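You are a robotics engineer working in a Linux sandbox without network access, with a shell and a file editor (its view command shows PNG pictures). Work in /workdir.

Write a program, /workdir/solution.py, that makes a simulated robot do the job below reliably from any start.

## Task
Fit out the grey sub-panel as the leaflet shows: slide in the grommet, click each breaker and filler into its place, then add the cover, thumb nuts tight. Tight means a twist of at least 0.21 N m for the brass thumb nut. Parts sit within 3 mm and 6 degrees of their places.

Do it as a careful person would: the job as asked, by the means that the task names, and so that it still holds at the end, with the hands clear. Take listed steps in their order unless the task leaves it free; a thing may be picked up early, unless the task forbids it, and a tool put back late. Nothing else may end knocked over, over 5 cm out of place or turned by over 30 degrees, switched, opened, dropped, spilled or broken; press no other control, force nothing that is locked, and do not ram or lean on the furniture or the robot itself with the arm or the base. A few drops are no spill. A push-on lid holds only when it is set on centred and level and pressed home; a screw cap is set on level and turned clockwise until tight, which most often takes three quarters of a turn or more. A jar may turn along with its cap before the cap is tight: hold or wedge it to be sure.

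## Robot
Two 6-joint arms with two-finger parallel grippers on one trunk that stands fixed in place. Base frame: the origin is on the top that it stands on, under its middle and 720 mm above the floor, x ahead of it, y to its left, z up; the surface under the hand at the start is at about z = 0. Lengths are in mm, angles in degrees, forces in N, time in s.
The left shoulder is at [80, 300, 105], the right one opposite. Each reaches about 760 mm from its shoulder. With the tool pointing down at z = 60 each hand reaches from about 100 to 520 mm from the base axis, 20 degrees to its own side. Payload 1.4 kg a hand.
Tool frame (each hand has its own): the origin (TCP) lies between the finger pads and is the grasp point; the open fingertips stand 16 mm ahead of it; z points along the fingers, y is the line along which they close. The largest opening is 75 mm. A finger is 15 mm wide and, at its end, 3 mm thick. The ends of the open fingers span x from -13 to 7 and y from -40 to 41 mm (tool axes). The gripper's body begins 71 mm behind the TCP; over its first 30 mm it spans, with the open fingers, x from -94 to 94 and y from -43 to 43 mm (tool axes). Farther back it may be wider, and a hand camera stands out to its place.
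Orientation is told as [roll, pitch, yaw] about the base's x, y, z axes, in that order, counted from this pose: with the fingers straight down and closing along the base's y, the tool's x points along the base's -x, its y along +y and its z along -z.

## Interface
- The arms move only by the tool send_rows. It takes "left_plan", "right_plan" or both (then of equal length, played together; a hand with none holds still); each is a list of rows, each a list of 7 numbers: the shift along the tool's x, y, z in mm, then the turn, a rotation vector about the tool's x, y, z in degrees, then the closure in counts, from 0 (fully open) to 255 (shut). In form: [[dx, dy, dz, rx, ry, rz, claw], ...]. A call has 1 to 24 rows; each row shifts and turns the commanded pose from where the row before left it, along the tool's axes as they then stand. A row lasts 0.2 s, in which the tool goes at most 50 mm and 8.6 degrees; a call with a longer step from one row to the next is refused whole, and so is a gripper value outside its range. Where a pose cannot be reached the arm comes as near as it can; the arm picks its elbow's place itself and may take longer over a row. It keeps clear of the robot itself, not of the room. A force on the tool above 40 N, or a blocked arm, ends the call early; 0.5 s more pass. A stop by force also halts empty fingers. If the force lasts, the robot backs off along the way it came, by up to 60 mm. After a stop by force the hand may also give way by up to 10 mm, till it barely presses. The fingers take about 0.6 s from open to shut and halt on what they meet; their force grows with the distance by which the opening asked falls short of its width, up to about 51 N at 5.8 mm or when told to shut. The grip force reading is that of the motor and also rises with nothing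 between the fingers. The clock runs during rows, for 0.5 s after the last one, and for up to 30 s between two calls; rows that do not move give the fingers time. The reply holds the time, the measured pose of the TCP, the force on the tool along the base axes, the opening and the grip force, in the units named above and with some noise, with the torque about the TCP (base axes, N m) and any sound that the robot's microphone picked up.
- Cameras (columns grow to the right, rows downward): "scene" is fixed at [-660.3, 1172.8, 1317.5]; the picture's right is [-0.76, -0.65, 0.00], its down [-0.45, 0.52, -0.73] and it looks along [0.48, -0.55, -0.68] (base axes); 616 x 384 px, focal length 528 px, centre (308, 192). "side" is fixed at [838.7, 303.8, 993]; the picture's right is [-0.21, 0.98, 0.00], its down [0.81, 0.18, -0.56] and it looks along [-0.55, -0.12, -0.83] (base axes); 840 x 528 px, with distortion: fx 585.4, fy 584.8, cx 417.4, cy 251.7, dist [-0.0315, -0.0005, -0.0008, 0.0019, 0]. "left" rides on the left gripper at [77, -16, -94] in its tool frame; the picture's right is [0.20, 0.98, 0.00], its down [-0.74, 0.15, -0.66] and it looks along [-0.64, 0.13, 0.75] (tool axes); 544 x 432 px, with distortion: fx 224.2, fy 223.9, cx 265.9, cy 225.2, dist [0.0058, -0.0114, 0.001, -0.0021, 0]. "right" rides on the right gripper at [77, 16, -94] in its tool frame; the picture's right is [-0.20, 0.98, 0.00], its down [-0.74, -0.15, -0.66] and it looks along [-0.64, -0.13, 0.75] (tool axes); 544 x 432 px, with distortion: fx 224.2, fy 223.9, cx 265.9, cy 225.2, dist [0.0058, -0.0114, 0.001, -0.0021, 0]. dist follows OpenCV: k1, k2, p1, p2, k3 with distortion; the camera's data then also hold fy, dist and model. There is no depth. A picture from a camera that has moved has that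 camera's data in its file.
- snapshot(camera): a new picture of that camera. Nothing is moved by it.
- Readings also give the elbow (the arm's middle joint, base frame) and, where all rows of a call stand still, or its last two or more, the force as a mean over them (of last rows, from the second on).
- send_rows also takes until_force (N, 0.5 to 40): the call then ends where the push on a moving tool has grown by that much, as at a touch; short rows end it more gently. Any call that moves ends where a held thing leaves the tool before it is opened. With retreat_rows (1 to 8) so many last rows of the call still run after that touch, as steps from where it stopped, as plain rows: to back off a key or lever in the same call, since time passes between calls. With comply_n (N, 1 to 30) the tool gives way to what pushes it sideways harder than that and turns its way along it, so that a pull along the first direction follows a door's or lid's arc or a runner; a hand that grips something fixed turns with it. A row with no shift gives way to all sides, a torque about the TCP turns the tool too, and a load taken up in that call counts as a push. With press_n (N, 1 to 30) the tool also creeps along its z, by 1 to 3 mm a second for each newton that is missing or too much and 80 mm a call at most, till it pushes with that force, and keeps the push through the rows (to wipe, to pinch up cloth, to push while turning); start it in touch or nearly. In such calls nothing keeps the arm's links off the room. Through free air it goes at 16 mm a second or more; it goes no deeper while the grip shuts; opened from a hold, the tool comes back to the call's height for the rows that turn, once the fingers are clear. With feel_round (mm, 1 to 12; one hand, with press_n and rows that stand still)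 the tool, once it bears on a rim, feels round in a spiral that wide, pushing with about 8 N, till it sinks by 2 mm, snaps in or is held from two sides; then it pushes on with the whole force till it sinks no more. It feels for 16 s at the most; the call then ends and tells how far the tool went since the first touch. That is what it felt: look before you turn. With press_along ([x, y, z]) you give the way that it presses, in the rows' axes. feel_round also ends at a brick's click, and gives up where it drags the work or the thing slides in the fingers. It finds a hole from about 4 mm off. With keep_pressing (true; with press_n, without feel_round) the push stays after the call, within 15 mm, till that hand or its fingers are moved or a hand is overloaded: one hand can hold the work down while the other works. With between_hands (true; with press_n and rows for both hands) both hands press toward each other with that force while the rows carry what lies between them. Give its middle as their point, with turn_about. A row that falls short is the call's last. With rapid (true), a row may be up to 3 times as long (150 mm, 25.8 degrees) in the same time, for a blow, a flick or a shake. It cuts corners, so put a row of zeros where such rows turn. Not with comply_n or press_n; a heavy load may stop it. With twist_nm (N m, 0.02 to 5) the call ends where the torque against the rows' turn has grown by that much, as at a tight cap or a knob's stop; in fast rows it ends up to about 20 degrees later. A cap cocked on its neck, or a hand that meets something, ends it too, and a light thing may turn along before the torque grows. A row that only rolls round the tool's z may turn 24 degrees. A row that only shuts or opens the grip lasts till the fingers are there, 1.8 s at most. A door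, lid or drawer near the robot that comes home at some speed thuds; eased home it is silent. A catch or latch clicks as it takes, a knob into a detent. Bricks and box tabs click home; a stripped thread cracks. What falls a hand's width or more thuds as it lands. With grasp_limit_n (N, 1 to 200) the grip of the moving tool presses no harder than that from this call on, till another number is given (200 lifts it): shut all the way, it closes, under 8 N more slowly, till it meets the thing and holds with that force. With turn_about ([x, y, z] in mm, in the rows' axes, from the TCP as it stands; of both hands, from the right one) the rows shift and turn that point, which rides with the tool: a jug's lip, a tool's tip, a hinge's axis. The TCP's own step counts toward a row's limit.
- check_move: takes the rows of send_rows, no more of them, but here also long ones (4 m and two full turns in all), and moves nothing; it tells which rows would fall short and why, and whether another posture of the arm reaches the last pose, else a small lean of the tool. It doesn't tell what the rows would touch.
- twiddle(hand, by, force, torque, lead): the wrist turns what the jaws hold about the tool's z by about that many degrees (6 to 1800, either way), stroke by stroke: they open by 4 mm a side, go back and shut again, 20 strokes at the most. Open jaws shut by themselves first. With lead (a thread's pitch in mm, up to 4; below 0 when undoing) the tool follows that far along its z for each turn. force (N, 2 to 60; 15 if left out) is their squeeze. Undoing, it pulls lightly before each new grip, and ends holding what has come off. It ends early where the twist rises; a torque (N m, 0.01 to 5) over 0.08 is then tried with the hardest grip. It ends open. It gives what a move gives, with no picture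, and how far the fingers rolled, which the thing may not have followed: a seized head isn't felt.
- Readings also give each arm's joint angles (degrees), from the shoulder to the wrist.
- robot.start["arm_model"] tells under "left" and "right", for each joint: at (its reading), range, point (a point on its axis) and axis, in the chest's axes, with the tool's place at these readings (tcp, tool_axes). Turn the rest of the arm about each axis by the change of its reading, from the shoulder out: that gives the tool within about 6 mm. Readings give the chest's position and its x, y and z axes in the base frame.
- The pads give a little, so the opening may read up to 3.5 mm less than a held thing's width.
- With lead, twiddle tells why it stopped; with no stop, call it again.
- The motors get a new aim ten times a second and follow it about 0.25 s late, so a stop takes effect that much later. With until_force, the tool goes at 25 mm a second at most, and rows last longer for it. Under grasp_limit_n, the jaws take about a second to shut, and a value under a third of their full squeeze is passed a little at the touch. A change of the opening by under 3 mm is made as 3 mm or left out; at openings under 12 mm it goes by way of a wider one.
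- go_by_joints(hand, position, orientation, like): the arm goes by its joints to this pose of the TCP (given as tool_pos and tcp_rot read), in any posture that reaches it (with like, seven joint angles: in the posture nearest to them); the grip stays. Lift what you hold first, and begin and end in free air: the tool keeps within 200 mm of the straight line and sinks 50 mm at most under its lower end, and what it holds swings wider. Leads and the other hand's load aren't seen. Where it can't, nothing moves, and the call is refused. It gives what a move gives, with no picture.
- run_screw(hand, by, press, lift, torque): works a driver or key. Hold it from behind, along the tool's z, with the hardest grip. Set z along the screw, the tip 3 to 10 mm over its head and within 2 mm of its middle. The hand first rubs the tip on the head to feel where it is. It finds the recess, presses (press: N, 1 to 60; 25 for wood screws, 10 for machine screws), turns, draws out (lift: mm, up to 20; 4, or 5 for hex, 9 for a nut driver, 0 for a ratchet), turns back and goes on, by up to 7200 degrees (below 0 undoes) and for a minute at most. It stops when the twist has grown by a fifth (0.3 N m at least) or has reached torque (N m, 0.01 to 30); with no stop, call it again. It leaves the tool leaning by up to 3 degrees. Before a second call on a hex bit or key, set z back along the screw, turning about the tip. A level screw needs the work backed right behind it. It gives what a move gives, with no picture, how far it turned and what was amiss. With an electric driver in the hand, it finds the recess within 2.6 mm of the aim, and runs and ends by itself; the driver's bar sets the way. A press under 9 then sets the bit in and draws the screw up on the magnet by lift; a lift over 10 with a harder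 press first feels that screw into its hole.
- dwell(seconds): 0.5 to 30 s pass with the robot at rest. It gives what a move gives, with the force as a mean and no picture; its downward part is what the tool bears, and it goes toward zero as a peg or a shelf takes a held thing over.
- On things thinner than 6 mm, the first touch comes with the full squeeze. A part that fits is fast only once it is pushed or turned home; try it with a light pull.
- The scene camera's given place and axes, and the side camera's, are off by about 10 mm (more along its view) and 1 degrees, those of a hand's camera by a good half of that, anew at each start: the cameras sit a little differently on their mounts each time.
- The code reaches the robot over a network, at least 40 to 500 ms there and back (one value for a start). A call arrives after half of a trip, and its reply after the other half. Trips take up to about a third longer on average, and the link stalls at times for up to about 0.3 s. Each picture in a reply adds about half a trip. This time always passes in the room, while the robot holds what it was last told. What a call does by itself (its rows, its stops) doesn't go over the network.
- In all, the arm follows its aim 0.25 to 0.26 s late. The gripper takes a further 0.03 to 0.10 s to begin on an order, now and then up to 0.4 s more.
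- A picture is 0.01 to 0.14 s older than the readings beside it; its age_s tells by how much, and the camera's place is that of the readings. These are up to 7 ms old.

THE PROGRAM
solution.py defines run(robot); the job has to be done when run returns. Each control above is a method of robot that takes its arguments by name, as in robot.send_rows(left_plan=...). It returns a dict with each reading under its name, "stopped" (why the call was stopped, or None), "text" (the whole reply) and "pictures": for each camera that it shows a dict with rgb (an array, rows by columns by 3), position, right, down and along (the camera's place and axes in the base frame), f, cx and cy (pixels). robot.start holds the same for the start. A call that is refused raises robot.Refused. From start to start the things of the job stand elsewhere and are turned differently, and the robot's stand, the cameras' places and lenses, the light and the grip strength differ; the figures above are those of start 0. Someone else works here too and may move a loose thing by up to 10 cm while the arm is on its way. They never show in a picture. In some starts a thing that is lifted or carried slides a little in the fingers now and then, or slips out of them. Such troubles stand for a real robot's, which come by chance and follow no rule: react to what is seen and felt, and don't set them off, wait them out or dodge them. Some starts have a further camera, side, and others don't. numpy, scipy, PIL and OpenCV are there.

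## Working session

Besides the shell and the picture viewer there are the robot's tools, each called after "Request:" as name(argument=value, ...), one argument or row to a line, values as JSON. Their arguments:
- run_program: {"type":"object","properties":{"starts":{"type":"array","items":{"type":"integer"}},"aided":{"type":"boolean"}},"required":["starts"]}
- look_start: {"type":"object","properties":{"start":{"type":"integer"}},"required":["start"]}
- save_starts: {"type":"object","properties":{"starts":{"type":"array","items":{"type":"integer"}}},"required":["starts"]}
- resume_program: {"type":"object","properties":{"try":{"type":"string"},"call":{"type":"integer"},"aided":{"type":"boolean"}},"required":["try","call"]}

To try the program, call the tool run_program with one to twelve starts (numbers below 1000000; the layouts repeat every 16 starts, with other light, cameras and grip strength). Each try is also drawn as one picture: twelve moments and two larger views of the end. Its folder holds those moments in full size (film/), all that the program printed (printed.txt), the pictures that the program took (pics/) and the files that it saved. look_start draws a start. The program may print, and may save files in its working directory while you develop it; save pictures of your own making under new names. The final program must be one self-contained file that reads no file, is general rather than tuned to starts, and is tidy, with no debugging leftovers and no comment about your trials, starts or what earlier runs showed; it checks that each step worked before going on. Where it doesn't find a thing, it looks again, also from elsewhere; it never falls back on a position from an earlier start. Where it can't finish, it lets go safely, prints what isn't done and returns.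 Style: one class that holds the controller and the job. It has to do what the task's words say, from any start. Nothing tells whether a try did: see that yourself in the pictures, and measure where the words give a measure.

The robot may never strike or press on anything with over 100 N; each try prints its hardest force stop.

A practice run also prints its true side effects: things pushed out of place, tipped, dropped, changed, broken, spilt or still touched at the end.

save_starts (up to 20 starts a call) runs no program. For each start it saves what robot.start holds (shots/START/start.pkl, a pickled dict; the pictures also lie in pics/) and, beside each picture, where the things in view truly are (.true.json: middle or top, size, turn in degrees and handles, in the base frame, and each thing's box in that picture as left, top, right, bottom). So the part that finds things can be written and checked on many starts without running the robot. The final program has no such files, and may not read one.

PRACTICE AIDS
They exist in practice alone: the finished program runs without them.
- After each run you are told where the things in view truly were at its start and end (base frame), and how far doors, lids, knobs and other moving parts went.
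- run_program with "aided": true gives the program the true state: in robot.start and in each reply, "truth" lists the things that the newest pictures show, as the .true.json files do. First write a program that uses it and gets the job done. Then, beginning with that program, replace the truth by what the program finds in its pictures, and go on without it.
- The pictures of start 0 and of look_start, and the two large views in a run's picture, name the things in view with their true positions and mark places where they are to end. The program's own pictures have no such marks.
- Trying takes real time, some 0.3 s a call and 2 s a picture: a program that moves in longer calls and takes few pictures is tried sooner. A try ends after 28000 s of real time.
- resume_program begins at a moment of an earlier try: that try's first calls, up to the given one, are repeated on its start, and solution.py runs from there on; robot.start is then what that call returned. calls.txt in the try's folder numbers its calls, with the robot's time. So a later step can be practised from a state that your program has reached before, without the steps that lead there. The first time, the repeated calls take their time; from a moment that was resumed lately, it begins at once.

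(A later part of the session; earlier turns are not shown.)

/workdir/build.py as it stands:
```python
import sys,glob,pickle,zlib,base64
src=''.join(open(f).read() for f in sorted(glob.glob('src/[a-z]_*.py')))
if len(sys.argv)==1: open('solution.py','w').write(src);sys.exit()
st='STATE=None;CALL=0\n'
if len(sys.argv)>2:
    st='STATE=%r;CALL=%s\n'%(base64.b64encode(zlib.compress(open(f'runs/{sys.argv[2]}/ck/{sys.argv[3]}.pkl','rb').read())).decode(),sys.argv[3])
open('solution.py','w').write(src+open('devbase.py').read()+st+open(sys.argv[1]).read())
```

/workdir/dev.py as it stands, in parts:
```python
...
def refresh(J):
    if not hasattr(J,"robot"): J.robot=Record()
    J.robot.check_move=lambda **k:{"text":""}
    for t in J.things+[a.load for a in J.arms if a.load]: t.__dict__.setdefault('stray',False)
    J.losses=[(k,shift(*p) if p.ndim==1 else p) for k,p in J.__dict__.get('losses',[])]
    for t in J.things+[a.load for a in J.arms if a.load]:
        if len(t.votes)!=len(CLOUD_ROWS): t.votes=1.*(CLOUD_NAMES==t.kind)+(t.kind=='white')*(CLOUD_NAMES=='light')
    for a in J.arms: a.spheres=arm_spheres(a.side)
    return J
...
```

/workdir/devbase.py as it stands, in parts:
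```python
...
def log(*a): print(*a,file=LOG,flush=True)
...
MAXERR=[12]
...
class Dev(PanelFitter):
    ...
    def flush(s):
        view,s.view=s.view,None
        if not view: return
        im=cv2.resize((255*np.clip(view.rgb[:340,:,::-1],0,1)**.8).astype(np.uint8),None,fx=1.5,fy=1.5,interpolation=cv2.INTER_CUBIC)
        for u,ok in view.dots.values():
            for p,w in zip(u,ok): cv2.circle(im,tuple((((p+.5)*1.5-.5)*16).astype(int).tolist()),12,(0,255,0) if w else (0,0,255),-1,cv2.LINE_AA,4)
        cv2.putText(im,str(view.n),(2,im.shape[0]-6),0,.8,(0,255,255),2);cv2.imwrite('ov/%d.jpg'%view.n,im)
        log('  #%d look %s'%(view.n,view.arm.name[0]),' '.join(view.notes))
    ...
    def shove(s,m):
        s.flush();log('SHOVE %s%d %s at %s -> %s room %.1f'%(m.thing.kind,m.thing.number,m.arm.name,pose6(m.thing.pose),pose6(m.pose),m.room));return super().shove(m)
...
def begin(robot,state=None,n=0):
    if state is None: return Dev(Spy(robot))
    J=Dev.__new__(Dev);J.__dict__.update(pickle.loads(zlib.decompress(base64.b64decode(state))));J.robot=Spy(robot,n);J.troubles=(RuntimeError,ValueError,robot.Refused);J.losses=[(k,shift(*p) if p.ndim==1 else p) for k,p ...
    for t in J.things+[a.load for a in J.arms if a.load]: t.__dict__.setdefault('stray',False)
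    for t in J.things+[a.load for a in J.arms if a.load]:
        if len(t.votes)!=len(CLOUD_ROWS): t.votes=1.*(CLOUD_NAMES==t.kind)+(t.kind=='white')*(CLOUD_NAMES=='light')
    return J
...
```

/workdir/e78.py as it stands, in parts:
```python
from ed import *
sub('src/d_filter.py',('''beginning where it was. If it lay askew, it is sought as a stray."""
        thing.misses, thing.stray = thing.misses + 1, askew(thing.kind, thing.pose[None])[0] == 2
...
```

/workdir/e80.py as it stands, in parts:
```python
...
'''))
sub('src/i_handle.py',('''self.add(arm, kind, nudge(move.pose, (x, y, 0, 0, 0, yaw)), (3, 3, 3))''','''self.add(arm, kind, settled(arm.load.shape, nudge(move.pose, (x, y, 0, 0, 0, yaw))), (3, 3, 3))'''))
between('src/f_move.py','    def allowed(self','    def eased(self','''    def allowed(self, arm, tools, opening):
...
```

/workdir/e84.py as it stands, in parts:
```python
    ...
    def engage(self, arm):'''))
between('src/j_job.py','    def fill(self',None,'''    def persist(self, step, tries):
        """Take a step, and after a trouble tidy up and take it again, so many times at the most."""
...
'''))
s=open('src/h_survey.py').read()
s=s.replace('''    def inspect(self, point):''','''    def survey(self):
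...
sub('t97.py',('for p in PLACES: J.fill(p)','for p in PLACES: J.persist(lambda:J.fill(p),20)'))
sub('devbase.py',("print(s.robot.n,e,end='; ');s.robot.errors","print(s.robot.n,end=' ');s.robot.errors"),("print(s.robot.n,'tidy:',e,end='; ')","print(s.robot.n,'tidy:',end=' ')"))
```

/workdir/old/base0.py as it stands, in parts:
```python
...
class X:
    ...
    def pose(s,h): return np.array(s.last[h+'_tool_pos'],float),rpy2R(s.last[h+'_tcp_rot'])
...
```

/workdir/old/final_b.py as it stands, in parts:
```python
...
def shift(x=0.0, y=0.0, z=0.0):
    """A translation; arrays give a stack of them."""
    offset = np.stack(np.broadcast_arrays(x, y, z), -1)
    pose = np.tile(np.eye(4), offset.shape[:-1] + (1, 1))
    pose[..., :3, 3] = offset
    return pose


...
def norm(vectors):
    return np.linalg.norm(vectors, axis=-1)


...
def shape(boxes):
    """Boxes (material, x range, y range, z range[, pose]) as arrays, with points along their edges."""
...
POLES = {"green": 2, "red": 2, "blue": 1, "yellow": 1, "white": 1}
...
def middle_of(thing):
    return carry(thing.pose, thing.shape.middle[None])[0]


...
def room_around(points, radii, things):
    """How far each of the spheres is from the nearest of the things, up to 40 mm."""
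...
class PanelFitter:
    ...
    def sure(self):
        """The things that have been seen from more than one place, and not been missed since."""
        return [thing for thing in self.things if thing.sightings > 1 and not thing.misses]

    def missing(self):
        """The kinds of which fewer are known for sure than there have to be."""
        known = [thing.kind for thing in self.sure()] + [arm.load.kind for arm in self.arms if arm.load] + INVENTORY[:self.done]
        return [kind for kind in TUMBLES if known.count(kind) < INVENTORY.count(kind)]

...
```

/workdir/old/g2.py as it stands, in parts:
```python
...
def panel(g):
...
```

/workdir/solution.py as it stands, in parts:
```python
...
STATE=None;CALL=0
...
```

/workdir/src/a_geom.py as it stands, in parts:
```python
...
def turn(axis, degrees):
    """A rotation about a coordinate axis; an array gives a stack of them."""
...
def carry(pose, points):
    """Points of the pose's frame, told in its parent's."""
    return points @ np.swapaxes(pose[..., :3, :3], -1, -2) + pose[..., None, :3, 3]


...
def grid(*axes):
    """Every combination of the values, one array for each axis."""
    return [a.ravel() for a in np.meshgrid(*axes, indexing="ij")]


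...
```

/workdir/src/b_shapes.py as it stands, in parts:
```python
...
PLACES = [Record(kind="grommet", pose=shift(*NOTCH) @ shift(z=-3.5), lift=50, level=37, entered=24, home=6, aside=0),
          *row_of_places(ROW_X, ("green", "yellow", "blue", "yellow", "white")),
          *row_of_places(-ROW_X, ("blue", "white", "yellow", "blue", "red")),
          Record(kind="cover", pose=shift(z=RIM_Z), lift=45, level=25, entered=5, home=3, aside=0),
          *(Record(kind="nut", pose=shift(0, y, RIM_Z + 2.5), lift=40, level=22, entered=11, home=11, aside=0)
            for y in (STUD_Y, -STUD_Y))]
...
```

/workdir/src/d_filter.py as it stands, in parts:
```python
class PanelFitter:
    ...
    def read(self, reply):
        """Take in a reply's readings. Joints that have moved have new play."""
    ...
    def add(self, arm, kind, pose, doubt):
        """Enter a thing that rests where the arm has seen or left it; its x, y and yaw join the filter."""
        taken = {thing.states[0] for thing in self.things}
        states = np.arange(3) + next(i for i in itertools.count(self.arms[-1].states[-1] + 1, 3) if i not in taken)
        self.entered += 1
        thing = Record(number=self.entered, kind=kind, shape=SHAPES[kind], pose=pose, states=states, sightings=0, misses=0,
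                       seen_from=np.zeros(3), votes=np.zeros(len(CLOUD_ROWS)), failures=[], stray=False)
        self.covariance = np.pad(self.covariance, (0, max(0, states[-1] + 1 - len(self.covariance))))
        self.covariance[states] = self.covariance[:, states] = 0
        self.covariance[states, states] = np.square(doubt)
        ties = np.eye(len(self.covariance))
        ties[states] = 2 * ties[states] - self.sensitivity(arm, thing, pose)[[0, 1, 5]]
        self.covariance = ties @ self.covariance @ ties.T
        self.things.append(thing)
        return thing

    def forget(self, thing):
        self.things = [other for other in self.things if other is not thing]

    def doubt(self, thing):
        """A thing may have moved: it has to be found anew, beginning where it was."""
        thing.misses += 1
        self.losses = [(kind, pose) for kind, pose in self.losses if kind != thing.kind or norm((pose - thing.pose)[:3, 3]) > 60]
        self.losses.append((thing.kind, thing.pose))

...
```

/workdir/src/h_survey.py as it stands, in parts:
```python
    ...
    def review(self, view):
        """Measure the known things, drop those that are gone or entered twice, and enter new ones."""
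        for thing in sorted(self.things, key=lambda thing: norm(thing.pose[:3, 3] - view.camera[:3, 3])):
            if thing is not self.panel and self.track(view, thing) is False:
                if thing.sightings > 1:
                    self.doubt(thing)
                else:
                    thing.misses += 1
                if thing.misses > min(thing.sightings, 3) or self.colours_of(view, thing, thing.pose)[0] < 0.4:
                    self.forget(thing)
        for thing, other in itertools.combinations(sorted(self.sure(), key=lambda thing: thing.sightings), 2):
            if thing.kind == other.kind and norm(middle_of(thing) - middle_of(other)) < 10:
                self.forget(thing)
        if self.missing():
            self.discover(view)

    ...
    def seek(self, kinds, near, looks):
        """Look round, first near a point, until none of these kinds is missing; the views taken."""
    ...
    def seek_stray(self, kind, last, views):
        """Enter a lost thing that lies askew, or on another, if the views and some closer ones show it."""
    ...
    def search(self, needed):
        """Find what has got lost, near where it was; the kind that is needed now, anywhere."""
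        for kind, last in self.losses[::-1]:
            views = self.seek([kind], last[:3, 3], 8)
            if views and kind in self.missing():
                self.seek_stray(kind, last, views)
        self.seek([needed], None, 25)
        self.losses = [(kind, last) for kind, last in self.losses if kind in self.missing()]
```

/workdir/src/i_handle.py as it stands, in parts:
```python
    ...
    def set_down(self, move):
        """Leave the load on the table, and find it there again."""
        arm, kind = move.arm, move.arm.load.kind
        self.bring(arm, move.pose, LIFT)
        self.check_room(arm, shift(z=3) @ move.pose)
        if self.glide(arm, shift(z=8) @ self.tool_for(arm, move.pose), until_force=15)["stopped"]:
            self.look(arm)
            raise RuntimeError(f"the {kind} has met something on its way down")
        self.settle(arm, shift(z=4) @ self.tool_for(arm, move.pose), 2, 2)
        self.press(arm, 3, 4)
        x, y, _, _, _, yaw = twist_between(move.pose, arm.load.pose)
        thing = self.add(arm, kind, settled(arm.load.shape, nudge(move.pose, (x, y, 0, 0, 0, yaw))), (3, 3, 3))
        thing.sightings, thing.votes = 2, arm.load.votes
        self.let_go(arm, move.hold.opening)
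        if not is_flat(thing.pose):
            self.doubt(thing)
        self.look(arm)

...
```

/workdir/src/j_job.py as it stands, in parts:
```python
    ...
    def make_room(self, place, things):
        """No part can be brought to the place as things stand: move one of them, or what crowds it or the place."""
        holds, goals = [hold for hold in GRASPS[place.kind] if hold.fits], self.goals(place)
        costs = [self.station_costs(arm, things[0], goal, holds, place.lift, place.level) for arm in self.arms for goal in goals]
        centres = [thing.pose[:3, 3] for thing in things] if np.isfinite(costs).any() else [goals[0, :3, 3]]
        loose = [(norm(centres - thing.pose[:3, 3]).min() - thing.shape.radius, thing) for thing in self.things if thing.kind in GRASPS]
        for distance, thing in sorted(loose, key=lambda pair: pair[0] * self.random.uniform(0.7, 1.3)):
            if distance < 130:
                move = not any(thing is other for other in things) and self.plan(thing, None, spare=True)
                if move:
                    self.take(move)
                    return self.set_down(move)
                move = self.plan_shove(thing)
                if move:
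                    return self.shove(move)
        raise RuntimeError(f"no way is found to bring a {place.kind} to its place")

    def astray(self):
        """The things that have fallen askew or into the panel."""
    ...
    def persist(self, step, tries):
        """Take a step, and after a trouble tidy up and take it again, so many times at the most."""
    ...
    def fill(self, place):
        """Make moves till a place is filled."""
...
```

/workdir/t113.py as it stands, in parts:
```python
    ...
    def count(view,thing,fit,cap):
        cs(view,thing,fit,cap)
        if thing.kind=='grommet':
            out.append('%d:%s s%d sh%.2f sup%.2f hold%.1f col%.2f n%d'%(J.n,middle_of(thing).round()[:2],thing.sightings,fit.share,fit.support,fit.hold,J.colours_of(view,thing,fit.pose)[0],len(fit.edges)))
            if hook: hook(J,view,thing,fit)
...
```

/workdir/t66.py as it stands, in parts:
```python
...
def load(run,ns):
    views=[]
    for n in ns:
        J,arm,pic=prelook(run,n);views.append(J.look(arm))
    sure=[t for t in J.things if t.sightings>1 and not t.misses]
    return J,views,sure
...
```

```bash
cd /workdir && cp -r src old/src_final_b && python3 - <<'EOF'
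def sub(f,a,b):
    s=open(f).read();assert s.count(a)==1,(f,a,s.count(a));open(f,'w').write(s.replace(a,b))
sub('src/d_filter.py','failures=[], stray=False)','failures=[], stray=False, held=False)')
sub('src/d_filter.py','''        self.losses = [(kind, pose) for kind, pose in self.losses if kind != thing.kind or norm((pose - thing.pose)[:3, 3]) > 60]
        self.losses.append((thing.kind, thing.pose))''','''        self.losses = [loss for loss in self.losses if loss.kind != thing.kind or norm((loss.pose - thing.pose)[:3, 3]) > 60]
        self.losses.append(Record(kind=thing.kind, pose=thing.pose, nearby=thing.held))''')
sub('src/h_survey.py','''        """Find what has got lost, near where it was; the kind that is needed now, anywhere."""
        for kind, last in self.losses[::-1]:
            views = self.seek([kind], last[:3, 3], 8)
            if views and kind in self.missing():
                self.seek_stray(kind, last, views)
        self.seek([needed], None, 25)
        self.losses = [(kind, last) for kind, last in self.losses if kind in self.missing()]''','''        """Find what has got lost, near where it was; the kind that is needed now, anywhere.

        What the fingers have never held may have been a false sighting, so it is sought everywhere once, too."""
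        for loss in self.losses[::-1]:
            views = self.seek([loss.kind], loss.pose[:3, 3], 8)
            if not loss.nearby:
                self.seek([loss.kind], None, 25)
                loss.nearby = True
            if views and loss.kind in self.missing():
                self.seek_stray(loss.kind, loss.pose, views)
        self.seek([needed], None, 25)
        self.losses = [loss for loss in self.losses if loss.kind in self.missing()]''')
sub('src/h_survey.py','''drop those that are gone or entered twice, and enter new ones."""''','''drop those that are gone, entered twice or a mere face of a breaker, and enter new ones."""''')
sub('src/h_survey.py','''        for thing, other in itertools.combinations(sorted(self.sure(), key=lambda thing: thing.sightings), 2):
            if thing.kind == other.kind and norm(middle_of(thing) - middle_of(other)) < 10:
                self.forget(thing)''','''        for thing, other in itertools.combinations(sorted(self.sure(), key=lambda thing: (thing.shape.radius, thing.sightings)), 2):
            twice = thing.kind == other.kind and norm(middle_of(thing) - middle_of(other)) < 10
            if twice or thing.kind == "grommet" and other.kind in POLES and room_around(middle_of(thing)[None], 0, [other])[0] < -3:
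                self.forget(thing)''')
sub('src/i_handle.py','''        self.forget(thing)
        arm.load = thing
''','''        self.forget(thing)
        arm.load, thing.held = thing, True
''')
sub('src/i_handle.py','thing.sightings, thing.votes = 2, arm.load.votes','thing.sightings, thing.votes, thing.held = 2, arm.load.votes, True')
sub('src/j_job.py','''                    return self.shove(move)
        raise RuntimeError(f"no way''','''                    return self.shove(move)
        for thing in things:
            self.doubt(thing)
        raise RuntimeError(f"no way''')
sub('src/j_job.py','move one of them, or what crowds it or the place."""','move one of them, or what crowds it or the place.\n\n        If nothing can be moved, the parts are looked for anew."""')
sub('devbase.py',"J.losses=[(k,shift(*p) if p.ndim==1 else p) for k,p in J.losses];","")
sub('devbase.py',"t.__dict__.setdefault('stray',False)","t.__dict__.setdefault('held',False)")
sub('dev.py',"    J.losses=[(k,shift(*p) if p.ndim==1 else p) for k,p in J.__dict__.get('losses',[])]\n","    J.losses=[l for l in J.losses if not isinstance(l,tuple)]\n")
sub('dev.py',"t.__dict__.setdefault('stray',False)","t.__dict__.setdefault('held',False)")
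EOF
sed -n 1,22p src/f_move.py; grep -n "^POLES" src/*.py; awk 'length>135' src/*.py | wc -l; awk '{ if (length>m) m=length } END {print m}' old/final_b.py; awk '{ if (length>m) m=length } END {print m}' src/*.py; diff -r old/src_final_b src
```

```text
    # Moving.

    def obstacles(self, arm, skip=None):
        """All that the arm has to avoid. The leaflet is taken to be everywhere until it is found."""
        others = [thing for thing in self.things if thing is not skip] + self.surroundings()[:3]
        if not any(thing.kind == "leaflet" and thing.sightings > 1 for thing in self.things):
            others.append(Record(shape=shape([("other", (0, 90), about(2000), (0, 320))]), pose=shift(500) @ turn(Y, 29)))
        return others + [self.body(other, 15) for other in self.arms if arm and other is not arm]

    def clutter(self):
        """Where something unknown may lie: low on the table and, while a thing is lost, on the panel."""
        boxes = [("other", about(2000), about(2000), (-100, 55))]
        if self.losses:
            boxes.append(("other", about(108), about(125), (0, 110), self.panel.pose))
        return [Record(shape=shape([box]), pose=np.eye(4)) for box in boxes]

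    def clearance(self, arm, joints, width, obstacles, load=None, floor=0):
        """How far the arm keeps from everything, itself and its own axis too, at each of these readings.

        The load is points in the tool's frame."""
        links, spheres = self.links(arm, joints), arm.spheres
src/b_shapes.py:164:POLES = {"green": 2, "red": 2, "blue": 1, "yellow": 1, "white": 1}
6
139
139
diff -r old/src_final_b/d_filter.py src/d_filter.py
77c77
<                        seen_from=np.zeros(3), votes=np.zeros(len(CLOUD_ROWS)), failures=[], stray=False)
---
>                        seen_from=np.zeros(3), votes=np.zeros(len(CLOUD_ROWS)), failures=[], stray=False, held=False)
93,94c93,94
<         self.losses = [(kind, pose) for kind, pose in self.losses if kind != thing.kind or norm((pose - thing.pose)[:3, 3]) > 60]
<         self.losses.append((thing.kind, thing.pose))
---
>         self.losses = [loss for loss in self.losses if loss.kind != thing.kind or norm((loss.pose - thing.pose)[:3, 3]) > 60]
>         self.losses.append(Record(kind=thing.kind, pose=thing.pose, nearby=thing.held))
diff -r old/src_final_b/h_survey.py src/h_survey.py
19c19
<         """Measure the known things, drop those that are gone or entered twice, and enter new ones."""
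---
>         """Measure the known things, drop those that are gone, entered twice or a mere face of a breaker, and enter new ones."""
28,29c28,30
<         for thing, other in itertools.combinations(sorted(self.sure(), key=lambda thing: thing.sightings), 2):
<             if thing.kind == other.kind and norm(middle_of(thing) - middle_of(other)) < 10:
---
>         for thing, other in itertools.combinations(sorted(self.sure(), key=lambda thing: (thing.shape.radius, thing.sightings)), 2):
>             twice = thing.kind == other.kind and norm(middle_of(thing) - middle_of(other)) < 10
>             if twice or thing.kind == "grommet" and other.kind in POLES and room_around(middle_of(thing)[None], 0, [other])[0] < -3:
167,171c168,177
<         """Find what has got lost, near where it was; the kind that is needed now, anywhere."""
<         for kind, last in self.losses[::-1]:
<             views = self.seek([kind], last[:3, 3], 8)
<             if views and kind in self.missing():
<                 self.seek_stray(kind, last, views)
---
>         """Find what has got lost, near where it was; the kind that is needed now, anywhere.
> 
>         What the fingers have never held may have been a false sighting, so it is sought everywhere once, too."""
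>         for loss in self.losses[::-1]:
>             views = self.seek([loss.kind], loss.pose[:3, 3], 8)
>             if not loss.nearby:
>                 self.seek([loss.kind], None, 25)
>                 loss.nearby = True
>             if views and loss.kind in self.missing():
>                 self.seek_stray(loss.kind, loss.pose, views)
173c179
<         self.losses = [(kind, last) for kind, last in self.losses if kind in self.missing()]
---
>         self.losses = [loss for loss in self.losses if loss.kind in self.missing()]
diff -r old/src_final_b/i_handle.py src/i_handle.py
54c54
<         arm.load = thing
---
>         arm.load, thing.held = thing, True
98c98
<         thing.sightings, thing.votes = 2, arm.load.votes
---
>         thing.sightings, thing.votes, thing.held = 2, arm.load.votes, True
diff -r old/src_final_b/j_job.py src/j_job.py
156c156,158
<         """No part can be brought to the place as things stand: move one of them, or what crowds it or the place."""
---
>         """No part can be brought to the place as things stand: move one of them, or what crowds it or the place.
> 
>         If nothing can be moved, the parts are looked for anew."""
169a172,173
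>         for thing in things:
>             self.doubt(thing)
```

```bash
cd /workdir && cat > x13.py <<'EOF'
def run(robot):
    J=begin(robot,STATE,CALL);MAXERR[0]=12
    def show():
        for t in J.things: log('   THING',t.kind,t.number,middle_of(t).round(),t.sightings,t.misses,t.stray)
    def plant(kind,pose,stray=False):
        J.forget([t for t in J.things if t.kind==kind][0]);t=J.add(J.working,kind,pose,(1,1,2));t.sightings,t.stray=3,stray;log('PLANTED',kind,t.number,middle_of(t).round());print('planted',kind,'at call',J.robot.n)
    try:
        J.persist(J.survey,3);show()
        red=[t for t in J.things if t.kind=='red'][0];c=carry(red.pose,np.array([[0,0,7.]]))[0];n=red.pose[:3,Z]
        plant('grommet',shift(*c[:2])@turn(Z,np.degrees(np.arctan2(n[1],n[0]))))
        J.persist(lambda:J.fill(PLACES[0]),20)
        spots=np.transpose(grid(np.arange(200,420,20.),J.panel.pose[Y,3]+np.arange(-450,450,20.),[15.]));s=spots[room_around(spots,30,J.things)>39];s=s[len(s)//2]
        plant('green',shift(*s[:2]))
        J.persist(lambda:J.fill(PLACES[1]),20)
        leaf=[t for t in J.things if t.kind=='leaflet'][0]
        plant('blue',leaf.pose@shift(110,-150,12)@turn(X,35),True)
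        for p in PLACES[2:4]: J.persist(lambda:J.fill(p),20)
    except Exception: J.flush();log(traceback.format_exc());print('FAILED',end=' ')
    show();print('done',J.done,'calls',J.robot.n,'missing',J.missing())
EOF
python3 build.py x13.py
```

```text
(no output)
```

Request:
run_program(
  starts=[2077,2059,2066],
  aided=true,
)

```text
start 2077: the program ran to its end; ended at 645 s after 348 calls; force stops 0; side effects: none; picture: runs/048_start2077/film.png
truly, at the start (base frame, mm): black cable grommet middle [319.0, 695.0, 17.0], turned 154.0 degrees; grey panel cover middle [310.0, 425.0, 13.0], turned 0.0 degrees; green double breaker middle [105.0, 99.0, 25.0], turned -110.0 degrees; yellow single breaker middle [340.0, -197.0, 12.0], turned 162.0 degrees; blue single breaker middle [466.0, 107.0, 12.0], turned -2.0 degrees; yellow single breaker middle [171.0, -93.0, 12.0], turned -127.0 degrees; white blank filler middle [374.0, -301.0, 12.0], turned -68.0 degrees; blue single breaker middle [238.0, -362.0, 12.0], turned -155.0 degrees; white blank filler middle [352.0, -67.0, 12.0], turned 2.0 degrees; yellow single breaker middle [66.0, -146.0, 12.0], turned 23.0 degrees; blue single breaker middle [461.0, -60.0, 12.0], turned -121.0 degrees; red double breaker middle [462.0, -198.0, 25.0], turned -45.0 degrees; brass thumb nut middle [385.0, 284.0, 9.0], turned -85.0 degrees; brass thumb nut middle [406.0, 591.0, 9.0], turned -64.0 degrees; leaflet middle [620.0, 136.0, 133.0], turned -90.0 degrees
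truly, at the end (base frame, mm): black cable grommet middle [188.0, 140.0, 39.0], turned 90.0 degrees; grey panel cover middle [310.0, 425.0, 13.0], turned 0.0 degrees; green double breaker middle [340.0, 191.0, 45.0], turned -91.0 degrees; yellow single breaker middle [340.0, 153.0, 46.0], turned -90.0 degrees; blue single breaker middle [466.0, 107.0, 12.0], turned -2.0 degrees; yellow single breaker middle [171.0, -93.0, 12.0], turned -127.0 degrees; white blank filler middle [374.0, -301.0, 12.0], turned -68.0 degrees; blue single breaker middle [238.0, -362.0, 12.0], turned -155.0 degrees; white blank filler middle [352.0, -67.0, 12.0], turned 2.0 degrees; yellow single breaker middle [66.0, -146.0, 12.0], turned 23.0 degrees; blue single breaker middle [340.0, 128.0, 45.0], turned -90.0 degrees; red double breaker middle [279.0, -269.0, 25.0], turned 62.0 degrees; brass thumb nut middle [385.0, 284.0, 9.0], turned -85.0 degrees; brass thumb nut middle [406.0, 591.0, 9.0], turned -64.0 degrees; leaflet middle [620.0, 136.0, 133.0], turned -90.0 degrees; handle dome middle [245.0, -805.0, 16.0], turned -90.0 degrees
planted grommet at call 64
planted green at call 137
139 Trouble: the green is not where it was.
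planted blue at call 229
229 Trouble: no way is found to bring a yellow to its place.
done 4 calls 348 missing []

start 2059: the program ran to its end; ended at 319 s after 161 calls; force stops 0; side effects: none; picture: runs/048_start2059/film.png
truly, at the start (base frame, mm): black cable grommet middle [420.0, 264.0, 17.0], turned 162.0 degrees; grey panel cover middle [285.0, 58.0, 13.0], turned -157.0 degrees; green double breaker middle [473.0, -394.0, 25.0], turned -52.0 degrees; yellow single breaker middle [323.0, -769.0, 12.0], turned -14.0 degrees; blue single breaker middle [528.0, -559.0, 12.0], turned -4.0 degrees; yellow single breaker middle [446.0, -494.0, 12.0], turned 177.0 degrees; white blank filler middle [358.0, -671.0, 12.0], turned -141.0 degrees; blue single breaker middle [153.0, -460.0, 12.0], turned -152.0 degrees; white blank filler middle [303.0, -546.0, 12.0], turned -126.0 degrees; yellow single breaker middle [94.0, -589.0, 12.0], turned -154.0 degrees; blue single breaker middle [264.0, -681.0, 12.0], turned 93.0 degrees; red double breaker middle [392.0, -588.0, 31.0], turned -88.0 degrees; brass thumb nut middle [294.0, 277.0, 9.0], turned 64.0 degrees; brass thumb nut middle [147.0, 299.0, 9.0], turned -153.0 degrees
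truly, at the end (base frame, mm): black cable grommet middle [188.0, -260.0, 39.0], turned 90.0 degrees; grey panel cover middle [285.0, 58.0, 13.0], turned -157.0 degrees; green double breaker middle [473.0, -394.0, 25.0], turned -52.0 degrees; yellow single breaker middle [323.0, -769.0, 12.0], turned -14.0 degrees; blue single breaker middle [528.0, -559.0, 12.0], turned -4.0 degrees; yellow single breaker middle [446.0, -494.0, 12.0], turned 177.0 degrees; white blank filler middle [358.0, -671.0, 12.0], turned -141.0 degrees; blue single breaker middle [153.0, -460.0, 12.0], turned -152.0 degrees; white blank filler middle [303.0, -546.0, 12.0], turned -126.0 degrees; yellow single breaker middle [94.0, -589.0, 12.0], turned -154.0 degrees; blue single breaker middle [264.0, -681.0, 12.0], turned 93.0 degrees; red double breaker middle [218.0, -598.0, 31.0], turned -8.0 degrees; brass thumb nut middle [294.0, 277.0, 9.0], turned 64.0 degrees; brass thumb nut middle [147.0, 299.0, 9.0], turned -153.0 degrees; leaflet middle [619.0, -260.0, 133.0], turned -90.0 degrees
planted grommet at call 71
FAILED done 1 calls 161 missing []

start 2066: the program ran to its end; ended at 622 s after 319 calls; force stops 0; side effects: none; picture: runs/048_start2066/film.png
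truly, at the start (base frame, mm): black cable grommet middle [421.0, 754.0, 17.0], turned -121.0 degrees; grey panel cover middle [134.0, 620.0, 13.0], turned 146.0 degrees; green double breaker middle [229.0, 152.0, 25.0], turned 119.0 degrees; yellow single breaker middle [431.0, 102.0, 12.0], turned -65.0 degrees; blue single breaker middle [374.0, 201.0, 31.0], turned 91.0 degrees; yellow single breaker middle [76.0, -84.0, 12.0], turned -23.0 degrees; white blank filler middle [216.0, 56.0, 12.0], turned -43.0 degrees; blue single breaker middle [341.0, 83.0, 12.0], turned 80.0 degrees; white blank filler middle [212.0, -45.0, 12.0], turned -93.0 degrees; yellow single breaker middle [297.0, -57.0, 12.0], turned -154.0 degrees; blue single breaker middle [419.0, -21.0, 12.0], turned 111.0 degrees; red double breaker middle [-3.0, 150.0, 25.0], turned 131.0 degrees; brass thumb nut middle [333.0, 799.0, 9.0], turned -54.0 degrees; brass thumb nut middle [259.0, 855.0, 9.0], turned 177.0 degrees; leaflet middle [604.0, 241.0, 133.0], turned -89.0 degrees; handle dome middle [330.0, -605.0, 16.0], turned -90.0 degrees
truly, at the end (base frame, mm): black cable grommet middle [188.0, 341.0, 39.0], turned -90.0 degrees; grey panel cover middle [134.0, 620.0, 13.0], turned 146.0 degrees; green double breaker middle [341.0, 391.0, 45.0], turned 90.0 degrees; yellow single breaker middle [431.0, 102.0, 12.0], turned -65.0 degrees; blue single breaker middle [340.0, 328.0, 45.0], turned 90.0 degrees; yellow single breaker middle [76.0, -84.0, 12.0], turned -23.0 degrees; white blank filler middle [216.0, 56.0, 12.0], turned -43.0 degrees; blue single breaker middle [341.0, 83.0, 12.0], turned 80.0 degrees; white blank filler middle [212.0, -45.0, 12.0], turned -93.0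 degrees; yellow single breaker middle [340.0, 353.0, 45.0], turned 90.0 degrees; blue single breaker middle [419.0, -21.0, 12.0], turned 111.0 degrees; red double breaker middle [122.0, 66.0, 25.0], turned -96.0 degrees; brass thumb nut middle [333.0, 799.0, 9.0], turned -54.0 degrees; brass thumb nut middle [259.0, 855.0, 9.0], turned 177.0 degrees; leaflet middle [604.0, 241.0, 133.0], turned -89.0 degrees; handle dome middle [245.0, -605.0, 16.0], turned -90.0 degrees
planted grommet at call 60
planted green at call 142
144 Trouble: the green is not where it was.
planted blue at call 229
234 Trouble: no way is found to bring a yellow to its place.
done 4 calls 319 missing []
```

```bash
cd /workdir && grep -A14 "Traceback" runs/048_start2059/log.txt | tail -15; for s in 2077 2066; do echo == $s; grep -E "^(CK|TAKE|SHOVE|ERR|PLANTED|STRAY)" runs/048_start$s/log.txt | cut -c1-150; done
```

```text
Traceback (most recent call last):
  File "solution.py", line 2302, in run
    spots=np.transpose(grid(np.arange(200,420,20.),J.panel.pose[Y,3]+np.arange(-450,450,20.),[15.]));s=spots[room_around(spots,30,J.things)>39];s=s[len(s)//2]
                                                                                                                                                  ~^^^^^^^^^^^
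IndexError: index 0 is out of bounds for axis 0 with size 0

   THING panel 8 [ 285. -260.   38.] 22 0 False
   THING cover 11 [278.  58.  13.] 17 0 False
   THING leaflet 18 [ 592. -261.  131.] 6 0 False
   THING green 19 [ 466. -394.   25.] 7 0 False
   THING nut 34 [288. 277.   9.] 4 0 False
   THING blue 40 [ 146. -460.   12.] 6 0 False
   THING white 42 [ 352. -672.   12.] 8 0 False
   THING white 43 [ 296. -547.   12.] 10 0 False
   THING blue 44 [ 258. -682.   12.] 7 0 False
== 2077
PLANTED grommet 55 [ 438. -178.   17.]
CK 64 advance 0 grommet missing [] t164 cpu 16
TAKE red54 right tilt 90 w 58 at [ 433. -174.   25.   90.    0.   46.] -> [ 257. -293.   25.   90.    0.  154.] last False cost 8
CK 81 advance 0 grommet missing ['grommet'] t196 cpu 24
TAKE grommet59 left tilt 0 w 14 at [305. 697.   0.   0.   0.  64.] -> [179. 141.  22.   0.   0.   0.] last True cost 10
PLANTED green 63 [ 260. -128.   30.]
CK 137 advance 1 green missing [] t296 cpu 29
TAKE green63 left tilt 8 w 58 at [ 260. -128.    0.    0.    0.    0.] -> [330. 193.  14.   0.   0.   0.] last True cost 10
ERR the green is not where it was 
CK 139 tidy t301 cpu 29
CK 139 advance 1 green missing ['green'] t301 cpu 29
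TAKE green66 right tilt 180 w 61 at [106. 129.  25.  90.   0. -20.] -> [ 437. -125.   25.   90.    0.   17.] last False cost 31
CK 180 advance 1 green missing [] t371 cpu 34
TAKE green67 right tilt 42 w 58 at [ 442. -123.   25.   90.    0.   17.] -> [ 174. -229.    0.    0.    0.  -51.] last False cost 28
CK 201 advance 1 green missing [] t403 cpu 36
TAKE green68 left tilt 16 w 58 at [ 174. -229.    0.    0.    0.  -51.] -> [ 330.  194.   14.    0.    0. -180.] last True cost 13
PLANTED blue 69 [626. -28.  35.]
CK 229 advance 2 yellow missing [] t455 cpu 37
ERR no way is found to bring a yellow to its place 
CK 229 tidy t455 cpu 41
CK 231 advance 2 yellow missing ['blue'] t463 cpu 41
TAKE yellow44 right tilt 45 w 58 at [ 363. -204.   12.   90.    0. -108.] -> [ 275. -121.    0.    0.    0. -135.] last False cost 26
CK 269 advance 2 yellow missing [] t509 cpu 45
TAKE yellow71 left tilt 8 w 58 at [ 274. -120.    0.    0.    0. -136.] -> [ 330.  155.   14.    0.    0. -180.] last True cost 11
CK 298 advance 3 blue missing [] t556 cpu 48
TAKE blue70 right tilt 45 w 58 at [469. -30.  12.  90.   0. -31.] -> [ 281. -122.    0.    0.    0. -139.] last False cost 22
CK 321 advance 3 blue missing [] t599 cpu 50
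TAKE blue72 left tilt 8 w 58 at [ 282. -125.    0.    0.    0. -139.] -> [ 330.  130.   14.    0.    0. -180.] last True cost 11
== 2066
PLANTED grommet 49 [ 18. 131.  17.]
CK 60 advance 0 grommet missing [] t158 cpu 16
TAKE red48 left tilt 90 w 58 at [  22.  126.   25.   90.    0. -138.] -> [131.  96.  25.  90.   0.  -4.] last False cost 8
CK 81 advance 0 grommet missing ['grommet'] t204 cpu 27
TAKE grommet55 left tilt 35 w 14 at [413. 762.   0.   0.   0. -30.] -> [302. 569.   0.   0.   0.  11.] last False cost 19
CK 116 advance 0 grommet missing [] t270 cpu 31
TAKE grommet56 left tilt 0 w 14 at [305. 568.   0.   0.   0.  10.] -> [190. 343.  22.   0.   0.   1.] last True cost 9
PLANTED green 57 [380. 595.  30.]
CK 142 advance 1 green missing [] t308 cpu 32
TAKE green57 left tilt 0 w 58 at [380. 595.   0.   0.   0.   0.] -> [ 340.  397.   14.    0.    0. -179.] last True cost 8
ERR the green is not where it was 
CK 144 tidy t313 cpu 32
CK 144 advance 1 green missing ['green'] t313 cpu 32
TAKE green58 left tilt 75 w 58 at [ 249.  129.   25.   90.    0. -150.] -> [ 406.  539.   25.   90.    0. -140.] last False cost 29
CK 182 advance 1 green missing [] t387 cpu 39
TAKE green59 left tilt 48 w 58 at [ 405.  540.   25.   90.    0. -140.] -> [ 400.  578.    0.    0.    0. -155.] last False cost 18
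CK 203 advance 1 green missing [] t424 cpu 40
TAKE green60 left tilt 0 w 58 at [ 401.  579.    0.    0.    0. -156.] -> [340. 397.  14.   0.   0.   1.] last True cost 8
PLANTED blue 61 [628.  85.  35.]
CK 229 advance 2 yellow missing ['blue'] t468 cpu 41
ERR no way is found to bring a yellow to its place 
CK 234 tidy t478 cpu 45
CK 234 advance 2 yellow missing ['blue'] t478 cpu 45
TAKE yellow25 left tilt 45 w 58 at [334. -40.  12.  90.  -0. -63.] -> [430. 542.   0.   0.   0.  57.] last False cost 21
CK 266 advance 2 yellow missing [] t536 cpu 50
TAKE yellow73 left tilt 0 w 58 at [431. 543.   0.   0.   0.  57.] -> [341. 358.  14.   0.   0.   1.] last True cost 8
CK 292 advance 3 blue missing [] t580 cpu 52
TAKE blue63 left tilt 0 w 58 at [ 378.  208.    0.    0.    0. -178.] -> [ 342.  333.   14.    0.    0. -179.] last True cost 9
```

```bash
cd /workdir && python3 build.py && cp solution.py old/final_c.py && python3 -m pyflakes solution.py 2>/dev/null; python3 -c "import ast;ast.parse(open('solution.py').read())" && grep -c "development only" solution.py; wc -l solution.py
```

```text
0
2190 solution.py
```

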